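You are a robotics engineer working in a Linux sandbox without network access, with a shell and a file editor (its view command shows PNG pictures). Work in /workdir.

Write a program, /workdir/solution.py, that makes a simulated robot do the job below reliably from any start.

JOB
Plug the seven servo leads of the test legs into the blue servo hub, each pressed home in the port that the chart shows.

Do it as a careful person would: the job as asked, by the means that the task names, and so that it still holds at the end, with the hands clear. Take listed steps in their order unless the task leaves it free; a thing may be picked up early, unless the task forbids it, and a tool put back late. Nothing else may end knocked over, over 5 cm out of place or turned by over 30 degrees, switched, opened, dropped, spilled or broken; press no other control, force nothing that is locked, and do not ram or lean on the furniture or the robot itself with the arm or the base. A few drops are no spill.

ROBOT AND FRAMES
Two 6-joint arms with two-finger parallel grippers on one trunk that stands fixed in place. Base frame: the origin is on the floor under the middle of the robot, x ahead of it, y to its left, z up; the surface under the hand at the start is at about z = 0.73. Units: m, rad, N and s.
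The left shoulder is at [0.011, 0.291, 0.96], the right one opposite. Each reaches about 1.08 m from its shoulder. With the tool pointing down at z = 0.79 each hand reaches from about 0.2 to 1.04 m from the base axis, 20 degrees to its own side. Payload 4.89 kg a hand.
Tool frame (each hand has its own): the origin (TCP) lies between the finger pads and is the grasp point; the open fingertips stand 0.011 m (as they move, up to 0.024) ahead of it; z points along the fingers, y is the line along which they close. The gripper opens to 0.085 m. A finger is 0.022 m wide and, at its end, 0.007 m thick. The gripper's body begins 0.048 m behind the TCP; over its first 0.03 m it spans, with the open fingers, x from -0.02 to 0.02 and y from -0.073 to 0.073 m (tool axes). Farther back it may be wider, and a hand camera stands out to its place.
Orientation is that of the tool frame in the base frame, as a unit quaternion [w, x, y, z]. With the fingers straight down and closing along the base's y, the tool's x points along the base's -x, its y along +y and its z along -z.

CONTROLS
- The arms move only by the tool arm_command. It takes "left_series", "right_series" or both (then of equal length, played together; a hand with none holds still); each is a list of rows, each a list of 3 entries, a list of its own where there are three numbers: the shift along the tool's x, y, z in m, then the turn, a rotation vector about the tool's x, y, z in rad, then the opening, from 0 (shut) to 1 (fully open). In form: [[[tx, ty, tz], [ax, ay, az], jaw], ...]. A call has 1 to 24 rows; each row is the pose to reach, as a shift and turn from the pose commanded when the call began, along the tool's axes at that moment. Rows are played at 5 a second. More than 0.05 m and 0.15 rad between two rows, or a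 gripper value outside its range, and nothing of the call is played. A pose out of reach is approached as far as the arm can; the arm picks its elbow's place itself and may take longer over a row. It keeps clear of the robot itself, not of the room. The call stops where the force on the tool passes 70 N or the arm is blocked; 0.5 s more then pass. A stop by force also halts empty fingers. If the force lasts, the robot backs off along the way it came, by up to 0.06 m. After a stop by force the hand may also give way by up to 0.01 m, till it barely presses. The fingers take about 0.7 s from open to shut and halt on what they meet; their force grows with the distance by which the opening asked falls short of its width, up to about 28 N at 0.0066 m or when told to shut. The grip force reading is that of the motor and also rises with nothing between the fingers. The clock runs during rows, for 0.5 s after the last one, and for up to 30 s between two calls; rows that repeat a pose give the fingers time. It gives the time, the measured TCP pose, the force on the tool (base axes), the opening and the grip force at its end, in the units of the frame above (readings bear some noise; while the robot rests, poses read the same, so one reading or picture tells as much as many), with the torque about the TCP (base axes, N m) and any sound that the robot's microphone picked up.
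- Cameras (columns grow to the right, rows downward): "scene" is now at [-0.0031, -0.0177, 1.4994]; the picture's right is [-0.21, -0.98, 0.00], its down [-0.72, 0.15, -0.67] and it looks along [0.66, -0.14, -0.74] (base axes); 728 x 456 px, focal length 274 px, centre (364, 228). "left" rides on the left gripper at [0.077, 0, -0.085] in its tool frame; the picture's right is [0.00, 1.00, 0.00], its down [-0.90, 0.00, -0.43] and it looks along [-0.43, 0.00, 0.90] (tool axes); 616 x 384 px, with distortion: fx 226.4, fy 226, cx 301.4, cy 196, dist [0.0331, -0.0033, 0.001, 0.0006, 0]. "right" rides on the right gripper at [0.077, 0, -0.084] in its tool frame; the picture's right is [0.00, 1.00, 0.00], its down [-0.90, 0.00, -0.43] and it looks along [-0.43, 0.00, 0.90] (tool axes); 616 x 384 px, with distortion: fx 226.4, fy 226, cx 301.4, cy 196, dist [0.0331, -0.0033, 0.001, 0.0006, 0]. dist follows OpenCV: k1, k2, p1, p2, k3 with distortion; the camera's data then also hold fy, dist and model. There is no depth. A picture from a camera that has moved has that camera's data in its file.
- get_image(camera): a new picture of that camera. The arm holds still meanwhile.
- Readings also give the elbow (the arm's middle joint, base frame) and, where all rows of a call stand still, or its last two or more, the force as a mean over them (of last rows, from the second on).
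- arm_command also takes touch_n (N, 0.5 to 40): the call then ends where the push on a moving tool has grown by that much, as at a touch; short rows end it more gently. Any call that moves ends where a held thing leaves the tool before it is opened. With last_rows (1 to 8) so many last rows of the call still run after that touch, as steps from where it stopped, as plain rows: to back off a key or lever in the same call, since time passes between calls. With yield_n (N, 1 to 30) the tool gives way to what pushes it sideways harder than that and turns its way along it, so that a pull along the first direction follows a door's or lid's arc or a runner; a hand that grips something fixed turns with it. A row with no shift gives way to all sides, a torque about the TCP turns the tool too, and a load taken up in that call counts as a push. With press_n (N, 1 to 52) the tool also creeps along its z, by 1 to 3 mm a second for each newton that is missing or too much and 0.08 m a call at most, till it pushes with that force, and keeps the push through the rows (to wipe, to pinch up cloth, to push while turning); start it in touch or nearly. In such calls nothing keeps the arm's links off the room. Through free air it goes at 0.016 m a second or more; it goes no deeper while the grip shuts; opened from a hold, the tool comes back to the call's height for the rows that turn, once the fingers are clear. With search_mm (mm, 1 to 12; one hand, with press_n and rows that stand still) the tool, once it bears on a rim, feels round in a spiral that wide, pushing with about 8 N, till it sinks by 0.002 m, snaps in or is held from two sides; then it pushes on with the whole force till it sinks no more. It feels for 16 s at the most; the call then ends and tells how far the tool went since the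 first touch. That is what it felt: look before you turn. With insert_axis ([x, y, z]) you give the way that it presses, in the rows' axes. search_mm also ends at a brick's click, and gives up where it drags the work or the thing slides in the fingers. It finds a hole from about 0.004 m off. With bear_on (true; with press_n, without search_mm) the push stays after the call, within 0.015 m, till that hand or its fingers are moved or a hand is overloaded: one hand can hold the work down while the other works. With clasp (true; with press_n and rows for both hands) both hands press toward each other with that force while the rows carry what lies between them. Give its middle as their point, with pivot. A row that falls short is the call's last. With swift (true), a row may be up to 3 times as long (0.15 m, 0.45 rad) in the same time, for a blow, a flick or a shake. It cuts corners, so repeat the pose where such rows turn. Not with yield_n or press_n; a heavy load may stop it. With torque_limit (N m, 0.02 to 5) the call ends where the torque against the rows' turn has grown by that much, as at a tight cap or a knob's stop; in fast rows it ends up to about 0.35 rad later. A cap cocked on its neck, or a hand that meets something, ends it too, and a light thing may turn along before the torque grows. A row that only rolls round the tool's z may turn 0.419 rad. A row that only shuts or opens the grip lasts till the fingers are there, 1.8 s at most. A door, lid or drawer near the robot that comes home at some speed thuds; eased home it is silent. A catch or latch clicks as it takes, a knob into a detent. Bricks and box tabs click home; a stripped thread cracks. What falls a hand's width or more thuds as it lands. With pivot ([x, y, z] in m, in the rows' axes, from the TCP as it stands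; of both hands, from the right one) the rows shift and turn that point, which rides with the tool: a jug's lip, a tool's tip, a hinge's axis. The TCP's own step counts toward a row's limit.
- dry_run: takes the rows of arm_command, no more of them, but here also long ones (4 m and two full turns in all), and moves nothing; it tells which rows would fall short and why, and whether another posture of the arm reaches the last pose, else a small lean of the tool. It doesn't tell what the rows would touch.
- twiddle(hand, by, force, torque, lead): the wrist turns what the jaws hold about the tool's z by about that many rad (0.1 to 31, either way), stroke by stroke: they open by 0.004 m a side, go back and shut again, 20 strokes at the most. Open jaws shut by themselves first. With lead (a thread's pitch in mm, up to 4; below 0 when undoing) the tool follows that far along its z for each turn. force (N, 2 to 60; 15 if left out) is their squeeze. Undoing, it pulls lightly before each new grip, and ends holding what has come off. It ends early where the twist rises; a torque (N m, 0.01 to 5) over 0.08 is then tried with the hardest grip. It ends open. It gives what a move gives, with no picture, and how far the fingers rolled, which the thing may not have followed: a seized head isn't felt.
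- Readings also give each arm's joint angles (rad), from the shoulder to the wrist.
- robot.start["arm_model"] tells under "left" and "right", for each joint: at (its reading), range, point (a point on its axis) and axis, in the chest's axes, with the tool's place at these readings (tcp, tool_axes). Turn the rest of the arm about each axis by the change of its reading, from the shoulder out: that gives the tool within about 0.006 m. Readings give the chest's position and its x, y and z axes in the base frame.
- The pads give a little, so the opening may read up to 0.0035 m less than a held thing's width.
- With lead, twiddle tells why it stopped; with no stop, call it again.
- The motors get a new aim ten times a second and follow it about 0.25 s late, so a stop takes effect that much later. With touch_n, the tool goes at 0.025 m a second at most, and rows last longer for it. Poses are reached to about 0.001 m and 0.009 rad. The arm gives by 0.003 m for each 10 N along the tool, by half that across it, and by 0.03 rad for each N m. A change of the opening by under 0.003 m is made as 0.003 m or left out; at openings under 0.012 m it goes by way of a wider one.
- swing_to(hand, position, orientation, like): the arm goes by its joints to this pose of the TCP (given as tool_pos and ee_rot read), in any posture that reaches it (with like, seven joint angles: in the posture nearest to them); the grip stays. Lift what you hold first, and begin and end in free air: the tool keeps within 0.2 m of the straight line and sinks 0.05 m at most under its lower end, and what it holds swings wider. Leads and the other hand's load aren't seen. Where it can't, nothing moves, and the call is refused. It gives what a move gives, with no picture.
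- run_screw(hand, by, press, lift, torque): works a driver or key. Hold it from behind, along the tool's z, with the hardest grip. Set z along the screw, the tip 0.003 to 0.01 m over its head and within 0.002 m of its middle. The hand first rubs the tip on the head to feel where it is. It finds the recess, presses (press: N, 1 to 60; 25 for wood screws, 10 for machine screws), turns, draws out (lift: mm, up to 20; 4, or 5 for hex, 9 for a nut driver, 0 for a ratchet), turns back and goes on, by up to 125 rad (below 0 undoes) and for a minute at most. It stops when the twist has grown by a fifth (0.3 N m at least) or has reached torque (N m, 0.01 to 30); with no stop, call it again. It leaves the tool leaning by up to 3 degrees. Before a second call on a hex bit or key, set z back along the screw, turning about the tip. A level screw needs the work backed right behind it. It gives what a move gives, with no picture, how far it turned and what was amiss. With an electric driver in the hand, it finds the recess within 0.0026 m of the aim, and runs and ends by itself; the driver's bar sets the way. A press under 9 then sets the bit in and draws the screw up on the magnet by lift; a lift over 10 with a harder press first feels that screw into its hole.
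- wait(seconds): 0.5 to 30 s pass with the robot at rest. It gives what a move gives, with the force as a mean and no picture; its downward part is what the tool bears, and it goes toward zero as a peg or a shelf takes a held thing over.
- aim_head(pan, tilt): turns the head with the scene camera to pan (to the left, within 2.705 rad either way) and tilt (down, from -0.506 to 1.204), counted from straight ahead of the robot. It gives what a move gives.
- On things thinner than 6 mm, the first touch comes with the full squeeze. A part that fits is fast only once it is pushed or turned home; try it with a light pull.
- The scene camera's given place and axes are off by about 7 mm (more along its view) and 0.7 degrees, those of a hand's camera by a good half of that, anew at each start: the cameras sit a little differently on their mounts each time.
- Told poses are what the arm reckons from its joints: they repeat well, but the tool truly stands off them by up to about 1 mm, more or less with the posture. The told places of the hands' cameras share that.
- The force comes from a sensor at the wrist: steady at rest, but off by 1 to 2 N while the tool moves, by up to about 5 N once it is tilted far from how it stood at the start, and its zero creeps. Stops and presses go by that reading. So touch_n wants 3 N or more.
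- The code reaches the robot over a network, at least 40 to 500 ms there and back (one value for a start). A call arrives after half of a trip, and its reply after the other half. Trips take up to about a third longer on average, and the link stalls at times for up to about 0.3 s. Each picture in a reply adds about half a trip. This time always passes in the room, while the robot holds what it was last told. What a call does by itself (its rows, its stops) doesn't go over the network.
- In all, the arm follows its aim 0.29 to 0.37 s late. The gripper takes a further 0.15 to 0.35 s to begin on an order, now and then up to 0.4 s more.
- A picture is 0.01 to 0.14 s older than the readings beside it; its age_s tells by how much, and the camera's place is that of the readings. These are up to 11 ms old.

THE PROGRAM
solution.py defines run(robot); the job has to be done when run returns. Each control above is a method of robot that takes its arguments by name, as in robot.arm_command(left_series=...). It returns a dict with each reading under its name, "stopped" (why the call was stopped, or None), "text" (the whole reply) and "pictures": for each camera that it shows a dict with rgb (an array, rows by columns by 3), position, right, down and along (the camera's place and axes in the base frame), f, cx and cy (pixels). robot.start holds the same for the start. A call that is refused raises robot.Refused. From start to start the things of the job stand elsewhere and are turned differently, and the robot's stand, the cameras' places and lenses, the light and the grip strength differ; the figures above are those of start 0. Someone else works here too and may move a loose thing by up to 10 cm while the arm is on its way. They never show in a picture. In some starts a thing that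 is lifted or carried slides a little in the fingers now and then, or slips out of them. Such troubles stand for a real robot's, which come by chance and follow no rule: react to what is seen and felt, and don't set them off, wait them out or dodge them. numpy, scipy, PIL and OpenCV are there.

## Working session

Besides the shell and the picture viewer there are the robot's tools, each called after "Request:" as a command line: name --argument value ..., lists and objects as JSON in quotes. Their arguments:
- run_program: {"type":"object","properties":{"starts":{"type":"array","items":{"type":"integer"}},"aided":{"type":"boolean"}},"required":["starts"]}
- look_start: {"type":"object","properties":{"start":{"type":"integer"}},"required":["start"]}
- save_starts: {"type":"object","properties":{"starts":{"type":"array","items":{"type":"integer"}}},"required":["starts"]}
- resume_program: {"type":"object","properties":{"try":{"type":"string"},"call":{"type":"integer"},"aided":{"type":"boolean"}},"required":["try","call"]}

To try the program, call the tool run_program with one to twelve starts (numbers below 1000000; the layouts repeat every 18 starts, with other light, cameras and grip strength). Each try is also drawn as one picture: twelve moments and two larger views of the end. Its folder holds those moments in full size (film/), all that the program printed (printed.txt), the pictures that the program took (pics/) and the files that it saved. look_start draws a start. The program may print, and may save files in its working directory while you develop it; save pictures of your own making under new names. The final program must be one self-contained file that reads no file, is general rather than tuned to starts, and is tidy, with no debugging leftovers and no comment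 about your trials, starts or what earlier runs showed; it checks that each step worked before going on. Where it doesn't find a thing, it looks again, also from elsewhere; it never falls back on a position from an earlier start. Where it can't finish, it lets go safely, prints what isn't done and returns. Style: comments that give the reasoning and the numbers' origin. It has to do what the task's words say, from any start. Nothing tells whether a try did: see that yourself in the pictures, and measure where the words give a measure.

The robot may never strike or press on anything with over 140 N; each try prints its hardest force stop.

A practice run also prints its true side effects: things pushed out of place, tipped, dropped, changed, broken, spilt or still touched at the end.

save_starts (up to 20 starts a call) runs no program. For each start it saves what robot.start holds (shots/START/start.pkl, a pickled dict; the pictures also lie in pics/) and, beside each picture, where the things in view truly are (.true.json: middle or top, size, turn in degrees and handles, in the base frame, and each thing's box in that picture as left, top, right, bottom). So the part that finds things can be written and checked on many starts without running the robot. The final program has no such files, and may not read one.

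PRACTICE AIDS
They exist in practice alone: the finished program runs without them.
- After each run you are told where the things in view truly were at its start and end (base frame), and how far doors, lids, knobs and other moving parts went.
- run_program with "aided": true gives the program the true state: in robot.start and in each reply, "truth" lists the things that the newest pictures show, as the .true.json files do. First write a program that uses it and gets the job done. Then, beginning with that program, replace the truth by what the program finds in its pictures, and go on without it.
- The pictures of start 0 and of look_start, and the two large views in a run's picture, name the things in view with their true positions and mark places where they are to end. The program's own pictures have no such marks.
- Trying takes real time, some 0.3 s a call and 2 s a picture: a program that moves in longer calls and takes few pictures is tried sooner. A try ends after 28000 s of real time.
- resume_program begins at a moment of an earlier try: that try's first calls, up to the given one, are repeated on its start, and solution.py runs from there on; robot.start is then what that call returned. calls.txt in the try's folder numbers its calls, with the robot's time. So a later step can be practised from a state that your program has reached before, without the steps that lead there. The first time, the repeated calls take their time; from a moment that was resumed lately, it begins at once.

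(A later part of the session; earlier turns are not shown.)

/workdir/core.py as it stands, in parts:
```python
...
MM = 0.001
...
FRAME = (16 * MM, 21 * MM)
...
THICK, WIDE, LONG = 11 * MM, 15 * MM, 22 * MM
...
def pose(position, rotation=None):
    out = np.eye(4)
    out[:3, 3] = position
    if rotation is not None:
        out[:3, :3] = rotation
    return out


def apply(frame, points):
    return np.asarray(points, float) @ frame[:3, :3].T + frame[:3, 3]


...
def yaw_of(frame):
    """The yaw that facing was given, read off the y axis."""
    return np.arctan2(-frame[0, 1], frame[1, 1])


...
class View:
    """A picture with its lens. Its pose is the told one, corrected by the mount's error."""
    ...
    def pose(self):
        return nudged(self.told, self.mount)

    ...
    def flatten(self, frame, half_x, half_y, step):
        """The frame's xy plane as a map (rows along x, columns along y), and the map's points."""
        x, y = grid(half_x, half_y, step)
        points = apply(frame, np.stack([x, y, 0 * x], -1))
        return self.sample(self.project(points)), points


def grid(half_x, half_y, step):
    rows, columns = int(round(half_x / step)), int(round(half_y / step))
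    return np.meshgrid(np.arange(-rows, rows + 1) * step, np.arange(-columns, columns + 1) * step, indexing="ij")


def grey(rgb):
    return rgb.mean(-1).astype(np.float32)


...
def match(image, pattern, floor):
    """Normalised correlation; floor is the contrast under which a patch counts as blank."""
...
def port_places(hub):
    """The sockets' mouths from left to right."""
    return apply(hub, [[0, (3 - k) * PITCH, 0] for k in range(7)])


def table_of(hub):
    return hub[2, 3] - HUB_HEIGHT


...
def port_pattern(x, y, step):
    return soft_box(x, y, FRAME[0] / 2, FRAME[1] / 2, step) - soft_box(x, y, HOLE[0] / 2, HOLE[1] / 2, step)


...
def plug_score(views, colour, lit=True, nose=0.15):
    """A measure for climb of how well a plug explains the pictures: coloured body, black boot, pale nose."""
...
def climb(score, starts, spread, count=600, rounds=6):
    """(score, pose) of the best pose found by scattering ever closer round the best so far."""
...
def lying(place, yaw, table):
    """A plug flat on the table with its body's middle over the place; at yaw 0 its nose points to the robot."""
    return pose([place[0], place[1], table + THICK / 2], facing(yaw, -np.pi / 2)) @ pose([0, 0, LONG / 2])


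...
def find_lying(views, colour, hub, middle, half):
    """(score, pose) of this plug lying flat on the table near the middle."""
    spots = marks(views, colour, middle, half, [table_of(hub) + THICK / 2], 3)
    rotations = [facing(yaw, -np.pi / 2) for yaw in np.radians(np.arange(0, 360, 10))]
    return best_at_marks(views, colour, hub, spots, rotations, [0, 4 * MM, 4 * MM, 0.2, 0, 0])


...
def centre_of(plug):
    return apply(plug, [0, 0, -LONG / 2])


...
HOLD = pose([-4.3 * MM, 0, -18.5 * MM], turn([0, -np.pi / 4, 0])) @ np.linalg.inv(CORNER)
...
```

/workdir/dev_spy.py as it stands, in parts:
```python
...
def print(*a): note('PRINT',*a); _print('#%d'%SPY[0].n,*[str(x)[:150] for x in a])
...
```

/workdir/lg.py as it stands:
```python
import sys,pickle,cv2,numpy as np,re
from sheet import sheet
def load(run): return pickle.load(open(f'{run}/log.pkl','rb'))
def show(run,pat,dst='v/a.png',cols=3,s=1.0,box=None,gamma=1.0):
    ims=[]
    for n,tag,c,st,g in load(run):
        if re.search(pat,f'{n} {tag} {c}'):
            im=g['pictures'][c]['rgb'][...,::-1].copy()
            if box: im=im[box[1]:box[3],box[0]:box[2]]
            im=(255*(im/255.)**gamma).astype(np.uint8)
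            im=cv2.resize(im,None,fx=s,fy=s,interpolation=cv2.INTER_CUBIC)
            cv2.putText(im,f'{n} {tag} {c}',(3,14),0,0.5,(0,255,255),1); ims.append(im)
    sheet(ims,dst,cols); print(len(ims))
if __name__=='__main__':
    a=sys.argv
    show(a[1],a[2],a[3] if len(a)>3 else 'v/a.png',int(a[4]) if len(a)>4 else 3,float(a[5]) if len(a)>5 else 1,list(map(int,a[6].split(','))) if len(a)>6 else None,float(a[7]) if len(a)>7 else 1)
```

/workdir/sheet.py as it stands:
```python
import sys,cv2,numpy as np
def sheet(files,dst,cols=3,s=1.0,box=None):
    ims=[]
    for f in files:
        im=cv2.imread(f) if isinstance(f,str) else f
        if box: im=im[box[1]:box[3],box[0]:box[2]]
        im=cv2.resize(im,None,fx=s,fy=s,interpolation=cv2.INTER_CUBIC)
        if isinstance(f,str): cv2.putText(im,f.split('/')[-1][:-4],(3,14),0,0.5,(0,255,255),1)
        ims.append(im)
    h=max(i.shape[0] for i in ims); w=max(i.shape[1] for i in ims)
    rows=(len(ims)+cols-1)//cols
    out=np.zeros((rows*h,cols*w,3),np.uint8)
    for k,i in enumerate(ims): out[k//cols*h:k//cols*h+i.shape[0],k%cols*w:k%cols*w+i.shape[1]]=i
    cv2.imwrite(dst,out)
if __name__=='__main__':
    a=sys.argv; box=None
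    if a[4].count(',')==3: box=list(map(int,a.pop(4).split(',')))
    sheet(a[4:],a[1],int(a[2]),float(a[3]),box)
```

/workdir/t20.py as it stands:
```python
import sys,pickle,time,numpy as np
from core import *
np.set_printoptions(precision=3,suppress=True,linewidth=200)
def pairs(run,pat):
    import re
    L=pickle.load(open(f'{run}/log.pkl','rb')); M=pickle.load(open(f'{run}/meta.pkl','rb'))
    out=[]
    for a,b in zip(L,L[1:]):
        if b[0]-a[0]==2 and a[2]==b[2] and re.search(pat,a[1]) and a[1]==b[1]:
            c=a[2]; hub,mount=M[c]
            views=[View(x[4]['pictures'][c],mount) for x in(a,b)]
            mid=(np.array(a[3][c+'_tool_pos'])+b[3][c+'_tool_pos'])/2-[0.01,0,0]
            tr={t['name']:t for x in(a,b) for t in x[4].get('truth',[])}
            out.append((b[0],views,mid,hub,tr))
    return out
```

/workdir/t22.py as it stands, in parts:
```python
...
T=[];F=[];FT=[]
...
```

```bash
cd /workdir; cat > t26.py <<'E'
import pickle,glob,cv2,numpy as np,re,sys
from sheet import sheet
ims=[]
for d in sorted(glob.glob('runs/016_*')):
    for n,tag,c,st,g in pickle.load(open(d+'/log.pkl','rb')):
        if tag=='white pick':
            im=g['pictures'][c]['rgb'][150:300,240:370,::-1].copy(); im=(255*(im/255.)**0.7).astype(np.uint8)
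            im=cv2.resize(im,None,fx=2,fy=2,interpolation=cv2.INTER_CUBIC); cv2.putText(im,f'{d[9:]} #{n} {c}',(3,14),0,0.5,(0,255,255),1); ims.append(im)
sheet(ims[:20],'v/a.png',5); print(len(ims))
E
python3 t26.py
```

```text
11
```

View /workdir/v/a.png

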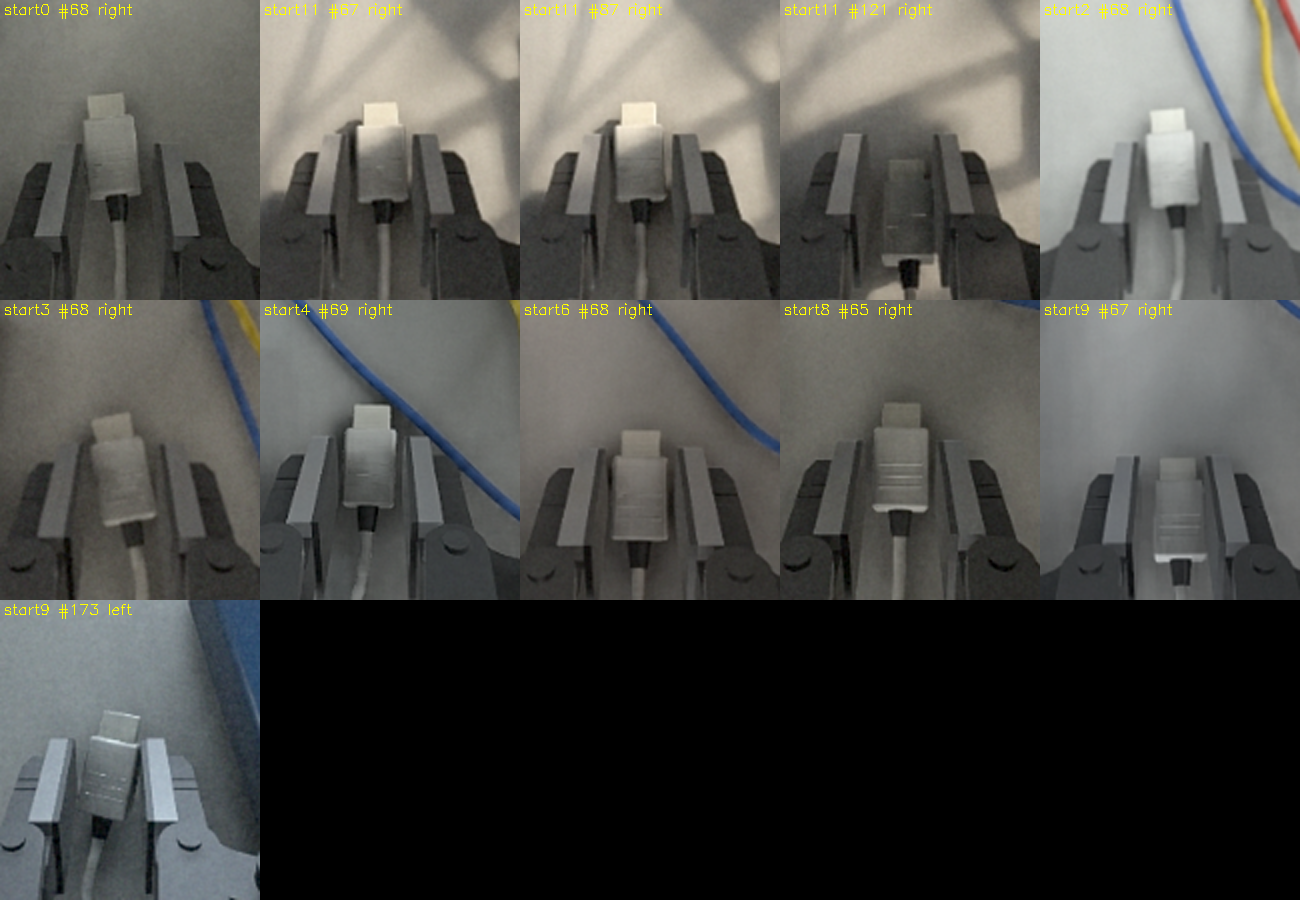

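```bash
cd /workdir; cat > t27.py <<'E'
import pickle,glob,numpy as np,re,sys
from core import *
np.set_printoptions(precision=1,suppress=True,linewidth=200)
for d in sorted(glob.glob('runs/016_*')):
    M=pickle.load(open(d+'/meta.pkl','rb')); hub=M['left'][0]; w0=M['state'][3].get('white')
    for n,tag,c,st,g in pickle.load(open(d+'/log.pkl','rb')):
        if tag=='white pick':
            w,x,y,z=st[c+'_ee_rot']; T=pose(st[c+'_tool_pos'],Rotation.from_quat([x,y,z,w]).as_matrix()); p=T@np.linalg.inv(HOLD)
            t=[t for t in g['truth'] if t['name']=='white plug']
            if not t: print(d,n,'none'); continue
            t=t[0]; off=1e3*(np.array(t['centre'])-apply(p,[0,0,-0.0105]))@p[:3,:3]
            print(d[9:],n,c,'init',None if w0 is None else (1e3*apply(np.linalg.inv(hub),centre_of(w0))[:2],round(np.degrees(yaw_of(w0)))),'place',1e3*apply(np.linalg.inv(hub),centre_of(p))[:2],round(np.degrees(yaw_of(p))),'off',off,'tilt',t['tilt'],'F',st[c+'_wrist_force'])
E
python3 t27.py; python3 lg.py runs/016_start9 '^(5[0-9]|6[0-9]) ' v/a.png 2 1.1 0,0,616,384 0.8
```

```text
start0 68 right init (array([77.4, 26.4]), -82) place [ 76.  -23.2] -83 off [-1.1 -2.2  5.2] tilt 89 F [-0.7, -1.0, -0.2]
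start11 67 right init (array([75.6,  2.4]), -93) place [75.1  1.3] -94 off [-1.1  0.4  0.1] tilt 90 F [1.2, -1.4, 1.6]
start11 87 right init (array([75.6,  2.4]), -93) place [74.7  1.8] -93 off [-1.4 -0.1  0.6] tilt 90 F [1.7, -2.4, 0.8]
start11 121 right init (array([75.6,  2.4]), -93) place [ 75.1 -20.4] -86 off [  1.2   2.2 -17.4] tilt 75 F [1.6, -1.8, 1.1]
start2 68 right init (array([86.4, 60.7]), -83) place [87.8 60.9] -97 off [-1.5  0.7  0.8] tilt 90 F [-1.8, 0.6, -0.4]
start3 68 right init (array([93. , 55.8]), -84) place [69.2 56.6] -84 off [-1.2  0.5 -1.9] tilt 90 F [-2.1, -0.5, -1.0]
start4 69 right init (array([64.9, 62.9]), -86) place [76.7 63. ] -86 off [-1.6 -0.2 -0.4] tilt 90 F [2.2, 1.7, 0.0]
start6 68 right init (array([81.3, 39. ]), -94) place [80.5 40.7] -94 off [-1.2 -1.4 -4. ] tilt 90 F [-2.4, 1.8, 1.9]
start8 65 right init (array([72.5, -5. ]), -94) place [84.6 -5.2] -93 off [-1.9 -0.4  1. ] tilt 90 F [-0.5, 1.6, -0.3]
start9 67 right init (array([56.1, 44.3]), -87) place [79.9 -2.7] -88 off [ -0.    2.3 -10.3] tilt 82 F [-0.2, -0.3, 1.4]
start9 173 left init (array([56.1, 44.3]), -87) place [ 63.5 -54.6] 78 off [ 2.8  0.5 -3.6] tilt 107 F [0.2, -0.9, -0.8]
3
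```

View /workdir/v/a.png

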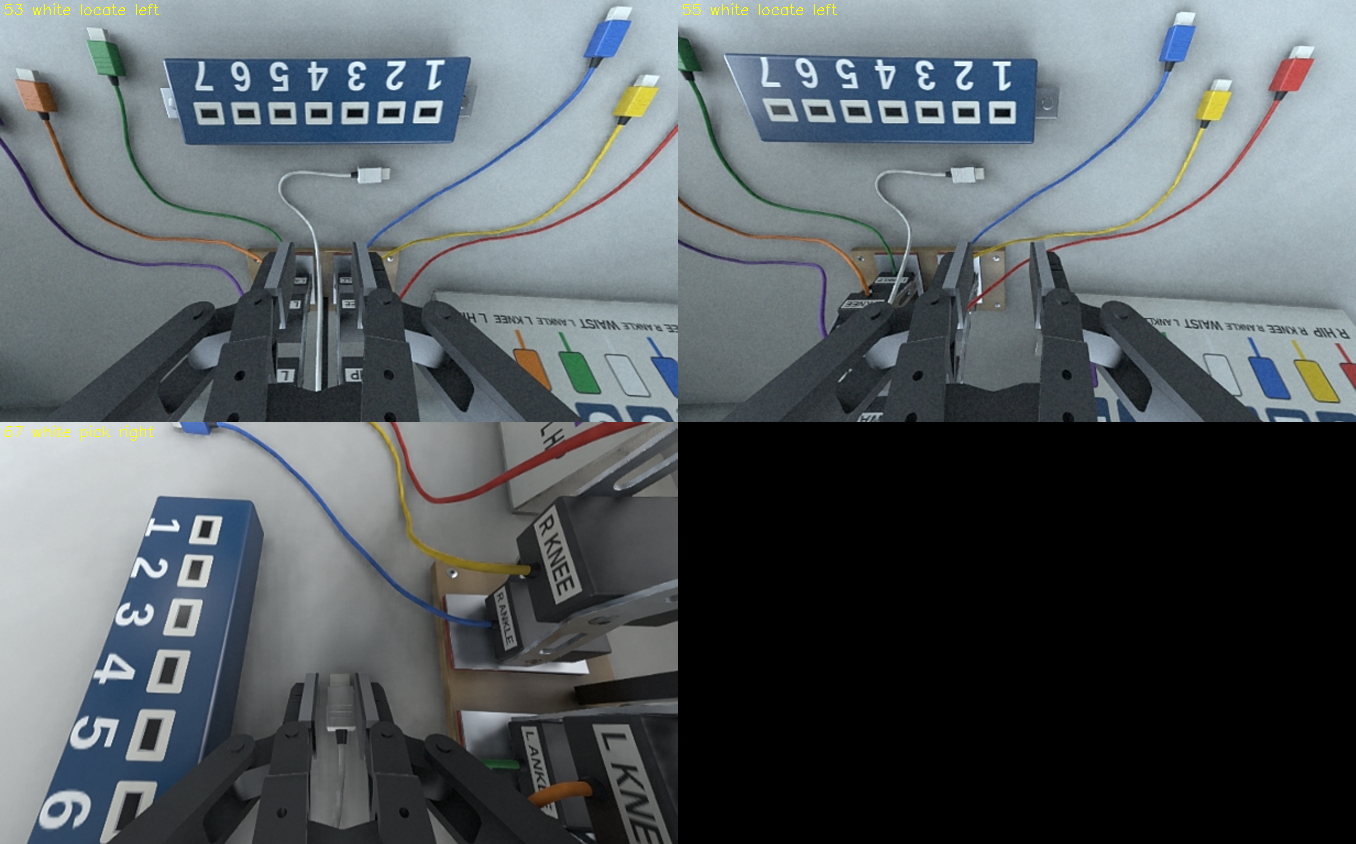

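```bash
cd /workdir; cat > t28.py <<'E'
import pickle,glob,numpy as np,re,sys
from core import *
np.set_printoptions(precision=1,suppress=True,linewidth=200)
def tool(st,c):
    w,x,y,z=st[c+'_ee_rot']; return pose(st[c+'_tool_pos'],Rotation.from_quat([x,y,z,w]).as_matrix())
if __name__=='__main__':
  for d in sorted(glob.glob('runs/01[56]_*')):
    M=pickle.load(open(d+'/meta.pkl','rb'))
    for n,tag,c,st,g in pickle.load(open(d+'/log.pkl','rb')):
        if tag in('white pick','white regard'):
            hub,mount=M[c]; p=tool(st,c)@np.linalg.inv(HOLD); v=View(g['pictures'][c],mount)
            t=[t for t in g['truth'] if t['name']=='white plug']
            if not t: print(d,n,'none'); continue
            t=t[0]; 
            if tag=='white pick': p=lying(centre_of(p),yaw_of(p),table_of(hub))
            off=1e3*(np.array(t['centre'])-apply(p,[0,0,-0.0105]))@p[:3,:3]
            out=''
            for lit,nose in ((True,.15),(False,.15),(False,0)):
                starts=[p@pose([0,0,z*MM]) for z in range(-16,9,4)]
                s,q=climb(plug_score([v],'white',lit=lit,nose=nose),starts,[0,6*MM,4*MM,.3,0,0] if 'pick' in tag else [0,1.5*MM,3*MM,0,0,0])
                out+=' | %.2f %s'%(s,1e3*(centre_of(q)-centre_of(p))@p[:3,1:3])
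            print(d[5:],n,tag[6:],'off',off,'tilt',t['tilt'],out)
E
python3 t28.py
```

```text
015_start11 502 pick off [-0.2  0.1 -0.8] tilt 90  | 0.63 [-0.2  0.4] | 0.68 [-0.2  0.8] | 0.54 [-0.2  0.8]
015_start11 516 pick off [-0.2  1.3 -1.6] tilt 90  | 0.55 [ 0.8 -0.3] | 0.61 [0.8 0. ] | 0.48 [0.5 0.1]
015_start11 522 regard off [ 0.5 -0.1 -0.6] tilt 1  | 0.34 [ 0.8 -0.2] | 0.42 [ 0.5 -0.3] | 0.32 [ 0.6 -0.3]
015_start11 524 regard off [ 0.2  0.2 -0.5] tilt 1  | 0.33 [ 0.7 -0.6] | 0.45 [ 0.3 -0.8] | 0.37 [ 0.3 -0.8]
015_start13 79 pick off [-0.7  0.2  0.4] tilt 90  | 0.78 [ 0.2 -0.9] | 0.77 [ 0.2 -0.6] | 0.68 [ 0.2 -0.6]
015_start13 85 regard off [ 0.7 -0.   0.3] tilt 1  | 0.33 [-0.8  1. ] | 0.40 [-1.3  0.4] | 0.30 [-1.3  0.4]
015_start13 87 regard off [0.6 0.5 0.7] tilt 1  | 0.33 [-0.6  1.2] | 0.27 [-1.1  0.5] | 0.28 [-1.1  0.6]
015_start2 76 pick off [-1.   2.4  0.2] tilt 90  | 0.80 [ 1.9 -0.6] | 0.80 [ 1.9 -0.4] | 0.70 [ 1.9 -0.4]
015_start5 100 pick off [-0.9 -0.5 -0.3] tilt 90  | 0.67 [-0.1 -0.9] | 0.70 [-0.1 -0.7] | 0.62 [-0.1 -0.8]
015_start5 106 regard off [ 0.  -0.4  0.9] tilt 3  | 0.25 [-0.9  1.1] | 0.31 [-0.7  1. ] | 0.24 [ -1.3 -21.3]
015_start5 108 regard off [-0.6 -0.4  1. ] tilt 3  | 0.22 [-0.8  1.2] | 0.25 [ -1.  -20.8] | 0.28 [ -1.  -20.8]
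016_start0 68 pick off [ 0.1 -2.2  5.2] tilt 89  | 0.66 [-1.7  5.5] | 0.67 [-1.8  5.7] | 0.58 [-1.7  5.7]
016_start0 74 regard off [-0.5  0.3 -0.3] tilt 1  | 0.28 [ 0.7 -0.5] | 0.37 [ 0.1 -0.8] | 0.29 [ 0.1 -0.8]
016_start0 76 regard off [0.2 0.4 0.4] tilt 1  | 0.27 [ 0.7 -0.1] | 0.34 [ 0.1 -0.4] | 0.28 [ 0.  -0.4]
016_start11 67 pick off [-0.3  0.4  0.1] tilt 90  | 0.48 [0.7 0.9] | 0.53 [0.6 1.2] | 0.41 [0.7 1.3]
016_start11 87 pick off [-0.3 -0.1  0.6] tilt 90  | 0.48 [0.1 0.6] | 0.52 [0.1 0.9] | 0.41 [0.2 1.1]
016_start11 121 pick off [  2.7   2.2 -17.4] tilt 75  | 0.34 [  2.1 -16.1] | 0.34 [  2.1 -16.1] | 0.36 [  3.6 -15.8]
016_start2 68 pick off [-1.   0.7  0.7] tilt 90  | 0.74 [ 0.3 -0.4] | 0.73 [0.3 0.1] | 0.63 [0.3 0. ]
016_start2 74 regard off [-0.8 -0.1 -0.8] tilt 1  | 0.30 [-0.8 -1.4] | 0.30 [-0.9 -1.5] | 0.22 [  1.4 -17.9]
016_start2 76 regard off [-1.6 -0.4 -0.9] tilt 1  | 0.31 [-1.  -1.6] | 0.32 [ -1.  -20.8] | 0.32 [ -1.  -21.1]
016_start3 68 pick off [-0.9  0.5 -1.9] tilt 90  | 0.74 [ 1.  -2.5] | 0.74 [ 0.9 -2.3] | 0.64 [ 0.8 -2.2]
016_start3 74 regard off [-1.6 -0.3  0.6] tilt 1  | 0.27 [0.3 0.5] | 0.31 [-0.  -0.1] | 0.20 [-0.  -0.1]
016_start3 76 regard off [-0.6 -0.3  1.1] tilt 1  | 0.25 [0.1 0.5] | 0.23 [  2.1 -14.9] | 0.25 [  2.1 -14.4]
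016_start4 69 pick off [-0.7 -0.2 -0.4] tilt 90  | 0.73 [-0.2 -0.9] | 0.76 [-0.2 -0.6] | 0.64 [-0.1 -0.6]
016_start4 75 regard off [ 0.1 -0.4  1.2] tilt 1  | 0.35 [-0.9  1.4] | 0.44 [-0.9  0.9] | 0.32 [-0.9  0.9]
016_start4 77 regard off [-0.4  0.3  1.3] tilt 1  | 0.34 [-0.5  1.4] | 0.30 [-0.6  0.6] | 0.34 [-0.5  0.9]
016_start6 68 pick off [-0.1 -1.4 -4. ] tilt 90  | 0.73 [ 0.4 -5.3] | 0.73 [ 0.3 -5.2] | 0.64 [ 0.3 -5.2]
016_start6 74 regard off [  1.5   1.  -12. ] tilt 1  | 0.15 [  0.2 -12.4] | 0.33 [ -1.9 -12.7] | 0.26 [ -1.9 -12.7]
016_start6 76 regard off [  1.7   1.  -12. ] tilt 1  | 0.17 [  0.4 -12.5] | 0.34 [ -1.6 -12.5] | 0.34 [ -1.5 -12.5]
016_start6 83 regard off [  1.2   1.1 -11.9] tilt 1  | 0.17 [  0.1 -12.5] | 0.33 [ -2.  -12.4] | 0.33 [ -1.9 -12.5]
016_start8 65 pick off [-0.9 -0.4  1. ] tilt 90  | 0.66 [0.5 0.5] | 0.69 [0.5 0.8] | 0.62 [0.5 0.8]
016_start8 71 regard off [ 0.7 -0.4  0.7] tilt 0  | 0.29 [-0.5  0.5] | 0.32 [-0.7  0.3] | 0.25 [  1.  -15.1]
016_start8 73 regard off [ 0.2 -0.4 -0. ] tilt 1  | 0.28 [-0.6  0.2] | 0.24 [  1.7 -14.6] | 0.27 [  1.5 -14.6]
016_start9 67 pick off [  1.    2.3 -10.3] tilt 82  | 0.62 [  2.3 -11.8] | 0.62 [  2.3 -11.8] | 0.54 [  2.1 -11.7]
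016_start9 173 pick off [ 3.9  0.5 -3.6] tilt 107  | 0.50 [-1.3 -4.1] | 0.52 [-1.8 -4. ] | 0.51 [-1.3 -3.7]
016_start9 179 regard off [ 1.8 -0.1 -2.2] tilt 17  | 0.28 [ 0.2 -3.6] | 0.29 [ -2.4 -18.4] | 0.30 [ -2.2 -18.4]
016_start9 181 regard off [ 1.7  0.3 -1.5] tilt 17  | 0.23 [ 0.9 -3. ] | 0.34 [ -1.7 -17.9] | 0.35 [ -1.7 -17.9]
016_start9 186 regard off [ 1.   0.5 -1.7] tilt 16  | 0.24 [ 0.9 -3.2] | 0.32 [ -1.6 -18.6] | 0.32 [ -1.6 -18.6]
016_start9 189 regard off [ 0.9 -0.1 -2.4] tilt 17  | 0.25 [ 0.5 -3. ] | 0.32 [ -1.9 -18. ] | 0.31 [ -1.9 -18. ]
016_start9 194 regard off [ 1.1  0.  -2.4] tilt 16  | 0.24 [ 0.9 -3.6] | 0.32 [ -1.5 -19.9] | 0.31 [ -1.5 -19.9]
016_start9 197 regard off [ 1.9  0.4 -2. ] tilt 17  | 0.23 [ 0.7 -3. ] | 0.31 [ -2.1 -17.5] | 0.31 [ -1.7 -17.5]
016_start9 202 regard off [ 1.1 -0.3 -1.7] tilt 16  | 0.24 [ 0.6 -3.2] | 0.34 [ -1.9 -19.2] | 0.33 [ -1.8 -19.2]
016_start9 205 regard off [ 1.7 -0.3 -2.1] tilt 17  | 0.24 [ 0.6 -3.3] | 0.32 [ -2.  -18.2] | 0.32 [ -2.  -18.2]
016_start9 210 regard off [ 1.5 -0.1 -1.8] tilt 16  | 0.24 [ 0.8 -3.5] | 0.33 [ -1.8 -19.8] | 0.32 [ -1.7 -19.8]
016_start9 213 regard off [ 1.1 -0.1 -1.7] tilt 17  | 0.21 [ 0.9 -3.6] | 0.29 [ -2.  -17.6] | 0.31 [ -1.9 -17.6]
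016_start9 218 regard off [ 1.2  0.  -2.3] tilt 16  | 0.22 [ 0.9 -3.6] | 0.33 [ -1.7 -19.1] | 0.35 [ -1.6 -19.1]
016_start9 221 regard off [ 1.9  0.  -2.6] tilt 17  | 0.19 [ 0.5 -4. ] | 0.34 [ -2.2 -17.9] | 0.34 [ -2. -18.]
016_start9 228 regard off [ 1.1  0.1 -2.8] tilt 16  | 0.21 [ 0.5 -3.8] | 0.36 [ -2.2 -20.6] | 0.36 [ -2.1 -20.6]
016_start9 231 regard off [ 0.7  0.1 -2.2] tilt 17  | 0.21 [ 0.8 -3.9] | 0.29 [ -1.8 -18.2] | 0.30 [ -1.8 -18.2]
016_start9 236 regard off [ 1.4 -0.4 -2.2] tilt 16  | 0.21 [ 0.5 -3.7] | 0.33 [ -1.9 -19.1] | 0.32 [ -1.9 -19.1]
```

```bash
cd /workdir; cat > t29.py <<'E'
from t28 import *
from t20 import pairs
def emptiness(view,hub,index):
    step=0.5*MM; hx,hy=FRAME[0]/2+2.5*MM,FRAME[1]/2+2.5*MM
    pattern=cv2.GaussianBlur(port_pattern(*grid(hx,hy,step),step).astype(np.float32),(0,0),1.5)
    flat,_=view.flatten(pose(port_places(hub)[index],hub[:3,:3]),hx+2*MM,hy+1*MM,step)
    return match(grey(flat),pattern,4).max()
ports={'purple': 3, 'orange': 6, 'green': 2, 'white': 4, 'blue': 0, 'yellow': 5, 'red': 1}
for d in sorted(glob.glob('runs/01[56]_*')):
    for n,views,mid,hub,tr in pairs(d,'inspect'):
        out=''
        for c,i in ports.items():
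            t=tr.get(c+' plug'); home=t and np.linalg.norm(np.array(t['centre'])-port_places(hub)[i]-[0,0,0.0105])<0.005
            out+=' %s%s %.2f %.2f'%(c[0],'+' if home else '-',*[emptiness(v,hub,i) for v in views])
        print(d[5:],n,out)
E
python3 t29.py; cat > t30.py <<'E'
from t28 import *
from t20 import pairs
for d in sorted(glob.glob('runs/016_*')):
    for n,views,mid,hub,tr in pairs(d,'locate'):
        L=[l for l in pickle.load(open(d+'/log.pkl','rb')) if l[0]==n][0]; c=L[1].split()[0]; t=tr.get(c+' plug')
        if not t or np.linalg.norm((np.array(t['centre'])-mid)[:2])>0.06: continue
        s,p=find_lying(views,c,hub,mid,(0.1,0.16))
        if p is None: print(d[9:],n,c,'no lying',t['centre'],t['tilt']); continue
        s2,q=climb(plug_score(views,c),p@pose([0,0,-LONG/2])@pose([0,0,LONG/2]),[4*MM,2*MM,3*MM,.1,.4,.3],600,7)
        print(d[9:],n,c,'truth tilt',t['tilt'],'z %.0f'%(1e3*t['centre'][2]-730),'| %.2f %.2f'%(s,s2),'tilt %.0f roll %.0f z %.1f'%(np.degrees(np.arccos(-q[2,2])),np.degrees(np.arcsin(q[2,1])),1e3*(apply(q,[0,0,-.0105])[2]-table_of(hub))))
E
python3 t30.py
```

```text
015_start11 387  p+ 0.25 0.11 o+ 0.56 0.46 g+ 0.15 0.01 w- 0.92 0.85 b+ -0.00 0.17 y+ 0.52 0.20 r+ 0.03 0.05
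015_start11 448  p+ 0.15 0.32 o+ 0.51 0.64 g+ 0.02 0.20 w- 0.87 0.93 b+ 0.18 0.04 y+ 0.26 0.54 r+ 0.06 0.07
015_start11 537  p+ 0.10 0.34 o+ 0.57 0.64 g+ 0.01 0.20 w+ 0.33 0.54 b+ 0.17 0.02 y+ 0.31 0.65 r+ 0.07 0.06
015_start13 254  p+ 0.31 0.04 o+ 0.66 0.60 g+ 0.14 -0.03 w+ 0.68 0.19 b+ -0.01 0.04 y+ 0.70 0.27 r+ 0.05 0.00
015_start13 897  p+ 0.02 0.33 o+ 0.53 0.63 g+ -0.04 0.12 w+ 0.13 0.69 b+ 0.04 -0.01 y+ 0.21 0.69 r+ -0.00 0.03
015_start13 1541  p+ 0.02 0.30 o+ 0.57 0.63 g+ -0.03 0.12 w+ 0.15 0.65 b+ 0.04 0.00 y+ 0.24 0.68 r+ -0.02 0.05
015_start13 2185  p+ 0.01 0.33 o+ 0.56 0.61 g+ -0.04 0.11 w+ 0.13 0.65 b+ 0.04 0.00 y+ 0.20 0.66 r+ -0.01 0.06
015_start2 338  p+ 0.51 0.32 o+ 0.64 0.69 g+ 0.43 0.13 w- 0.95 0.92 b+ 0.21 0.18 y+ 0.68 0.64 r+ 0.31 0.15
015_start2 462  p+ 0.52 0.33 o+ 0.63 0.69 g+ 0.44 0.15 w- 0.96 0.91 b+ 0.21 0.17 y+ 0.70 0.64 r+ 0.30 0.15
015_start2 586  p+ 0.51 0.34 o+ 0.64 0.69 g+ 0.46 0.15 w- 0.95 0.91 b+ 0.20 0.18 y+ 0.69 0.62 r+ 0.33 0.15
015_start2 710  p+ 0.52 0.32 o+ 0.65 0.69 g+ 0.46 0.17 w- 0.94 0.93 b+ 0.20 0.19 y+ 0.70 0.64 r+ 0.33 0.18
015_start5 277  p+ 0.67 0.26 o+ 0.48 0.65 g+ 0.37 0.21 w+ 0.39 0.40 b+ 0.14 0.55 y+ 0.55 0.65 r+ 0.22 0.40
016_start0 245  p+ 0.31 0.12 o+ 0.59 0.49 g+ 0.33 0.03 w+ 0.49 0.54 b+ -0.01 0.36 y+ 0.64 0.40 r+ 0.08 0.13
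016_start2 243  p+ 0.62 0.49 o+ 0.64 0.67 g+ 0.53 0.26 w+ 0.62 0.63 b+ 0.32 0.24 y+ 0.68 0.71 r+ 0.41 0.24
016_start4 244  p+ 0.27 -0.04 o+ 0.59 0.59 g+ 0.08 -0.04 w+ 0.62 0.02 b+ -0.02 0.16 y+ 0.67 0.23 r+ 0.00 -0.01
016_start6 247  p+ 0.56 0.19 o+ 0.56 0.68 g+ 0.34 0.05 w- 0.88 0.78 b+ 0.06 0.13 y+ 0.61 0.71 r+ 0.14 0.06
016_start8 241  p+ 0.67 0.36 o+ 0.46 0.55 g+ 0.56 0.22 w+ 0.37 0.39 b+ 0.27 0.42 y+ 0.39 0.52 r+ 0.25 0.40
start0 56 white truth tilt 90 z 5 | 0.71 0.71 tilt 92 roll 6 z 5.2
start0 90 green truth tilt 90 z 5 | 0.76 0.81 tilt 78 roll -2 z 3.5
start0 116 purple truth tilt 90 z 5 | 0.77 0.82 tilt 79 roll -4 z 3.9
start0 142 orange truth tilt 90 z 5 | 0.82 0.84 tilt 82 roll -3 z 3.8
start0 168 yellow truth tilt 90 z 5 | 0.76 0.79 tilt 77 roll 0 z 3.7
start0 194 red truth tilt 90 z 5 | 0.75 0.78 tilt 77 roll -3 z 2.4
start0 220 blue truth tilt 90 z 5 | 0.75 0.79 tilt 79 roll -3 z 2.9
start11 55 white truth tilt 90 z 5 | 0.49 0.49 tilt 93 roll 4 z 5.7
start11 75 white truth tilt 90 z 5 | 0.51 0.52 tilt 95 roll 5 z 4.9
start11 95 white truth tilt 90 z 5 | 0.54 0.54 tilt 91 roll 2 z 5.6
start11 110 white truth tilt 90 z 5 | 0.52 0.54 tilt 93 roll 0 z 2.9
start11 312 green truth tilt 90 z 5 | 0.75 0.78 tilt 78 roll -0 z 2.9
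start11 345 purple truth tilt 90 z 5 | 0.67 0.73 tilt 78 roll -2 z 4.1
start11 370 orange truth tilt 90 z 5 | 0.76 0.79 tilt 79 roll -1 z 3.6
start11 396 yellow truth tilt 90 z 5 | 0.74 0.76 tilt 78 roll -1 z 3.1
start11 423 red truth tilt 90 z 5 | 0.72 0.75 tilt 77 roll 3 z 4.0
start2 55 white truth tilt 90 z 5 | 0.75 0.76 tilt 91 roll 3 z 5.6
start2 90 green truth tilt 90 z 5 | 0.74 0.79 tilt 76 roll 0 z 3.7
start2 116 purple truth tilt 90 z 5 | 0.75 0.79 tilt 77 roll 0 z 2.9
start2 142 orange truth tilt 90 z 5 | 0.81 0.83 tilt 81 roll -1 z 5.0
start2 168 yellow truth tilt 90 z 5 | 0.81 0.84 tilt 81 roll 1 z 4.1
start2 194 red truth tilt 90 z 5 | 0.81 0.83 tilt 83 roll -0 z 4.4
start2 219 blue truth tilt 90 z 5 | 0.80 0.84 tilt 79 roll -3 z 4.3
start3 55 white truth tilt 90 z 5 | 0.70 0.71 tilt 92 roll 5 z 4.4
start3 90 green truth tilt 90 z 5 | 0.74 0.79 tilt 77 roll -2 z 4.1
start3 116 purple truth tilt 90 z 5 | 0.76 0.80 tilt 79 roll 2 z 3.6
start3 142 orange truth tilt 90 z 5 | 0.80 0.81 tilt 84 roll -0 z 4.0
start3 168 yellow truth tilt 90 z 5 | 0.75 0.78 tilt 79 roll 2 z 4.1
start3 194 red truth tilt 90 z 5 | 0.81 0.83 tilt 82 roll -0 z 3.1
start3 271 red truth tilt 70 z 9 | 0.71 0.84 tilt 73 roll -1 z 7.9
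start3 285 red truth tilt 70 z 9 | 0.70 0.84 tilt 72 roll -2 z 7.3
start3 299 red truth tilt 71 z 9 | 0.72 0.85 tilt 74 roll -2 z 6.6
start3 313 red truth tilt 71 z 9 | 0.70 0.86 tilt 71 roll -2 z 7.9
start3 328 red truth tilt 73 z 8 | 0.73 0.85 tilt 74 roll -3 z 6.9
start3 410 blue truth tilt 90 z 5 | 0.78 0.83 tilt 80 roll -3 z 2.3
start4 57 white truth tilt 90 z 5 | 0.78 0.78 tilt 90 roll -0 z 5.5
start4 91 green truth tilt 90 z 5 | 0.77 0.82 tilt 78 roll -1 z 5.0
start4 117 purple truth tilt 90 z 5 | 0.80 0.83 tilt 79 roll 0 z 4.3
start4 143 orange truth tilt 90 z 5 | 0.83 0.86 tilt 81 roll -3 z 4.1
start4 169 yellow truth tilt 90 z 5 | 0.76 0.78 tilt 83 roll -1 z 5.8
start4 195 red truth tilt 90 z 5 | 0.81 0.83 tilt 81 roll 4 z 5.1
start4 220 blue truth tilt 90 z 5 | 0.79 0.83 tilt 79 roll 1 z 4.5
start6 55 white truth tilt 90 z 5 | 0.70 0.72 tilt 94 roll 5 z 5.0
start6 91 green truth tilt 90 z 5 | 0.75 0.78 tilt 78 roll -0 z 3.7
start6 117 purple truth tilt 90 z 5 | 0.77 0.80 tilt 80 roll -7 z 3.9
start6 144 orange truth tilt 90 z 5 | 0.80 0.83 tilt 82 roll -6 z 3.7
start6 170 yellow truth tilt 90 z 5 | 0.77 0.78 tilt 83 roll 1 z 4.3
start6 197 red truth tilt 90 z 5 | 0.77 0.80 tilt 78 roll -3 z 3.5
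start6 223 blue truth tilt 90 z 5 | 0.77 0.80 tilt 78 roll -1 z 3.4
start8 54 white truth tilt 90 z 5 | 0.75 0.75 tilt 91 roll 6 z 5.3
start8 87 green truth tilt 90 z 5 | 0.78 0.81 tilt 79 roll -1 z 3.1
start8 113 purple truth tilt 90 z 5 | 0.77 0.80 tilt 82 roll -3 z 5.2
start8 139 orange truth tilt 90 z 5 | 0.82 0.85 tilt 81 roll -2 z 4.2
start8 165 yellow truth tilt 90 z 5 | 0.76 0.78 tilt 82 roll -1 z 4.1
start8 191 red truth tilt 90 z 5 | 0.77 0.80 tilt 81 roll -3 z 3.7
start8 217 blue truth tilt 90 z 5 | 0.76 0.80 tilt 78 roll -4 z 2.4
start9 55 white truth tilt 90 z 5 | 0.75 0.76 tilt 93 roll 2 z 4.6
start9 74 white truth tilt 24 z 149 | 0.18 0.19 tilt 89 roll 0 z 1.1
start9 79 white truth tilt 32 z 152 | 0.18 0.19 tilt 100 roll 3 z 5.5
start9 116 white truth tilt 72 z 11 | 0.43 0.52 tilt 73 roll 3 z 8.9
start9 131 white truth tilt 67 z 13 | 0.44 0.62 tilt 71 roll 7 z 11.3
start9 146 white truth tilt 67 z 13 | 0.42 0.62 tilt 73 roll 16 z 12.6
start9 161 white truth tilt 90 z 9 | 0.53 0.61 tilt 83 roll -7 z 8.2
start9 253 white truth tilt 6 z 19 | 0.31 0.35 tilt 86 roll 8 z 4.6
start9 290 white truth tilt 8 z 19 | 0.29 0.37 tilt 78 roll -19 z 10.0
start9 322 green truth tilt 90 z 5 | 0.77 0.81 tilt 78 roll -0 z 3.4
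start9 374 purple truth tilt 86 z 6 | 0.79 0.84 tilt 82 roll 11 z 5.9
start9 387 purple truth tilt 87 z 6 | 0.76 0.81 tilt 82 roll 11 z 6.4
start9 400 purple truth tilt 87 z 6 | 0.78 0.83 tilt 84 roll 13 z 6.3
```

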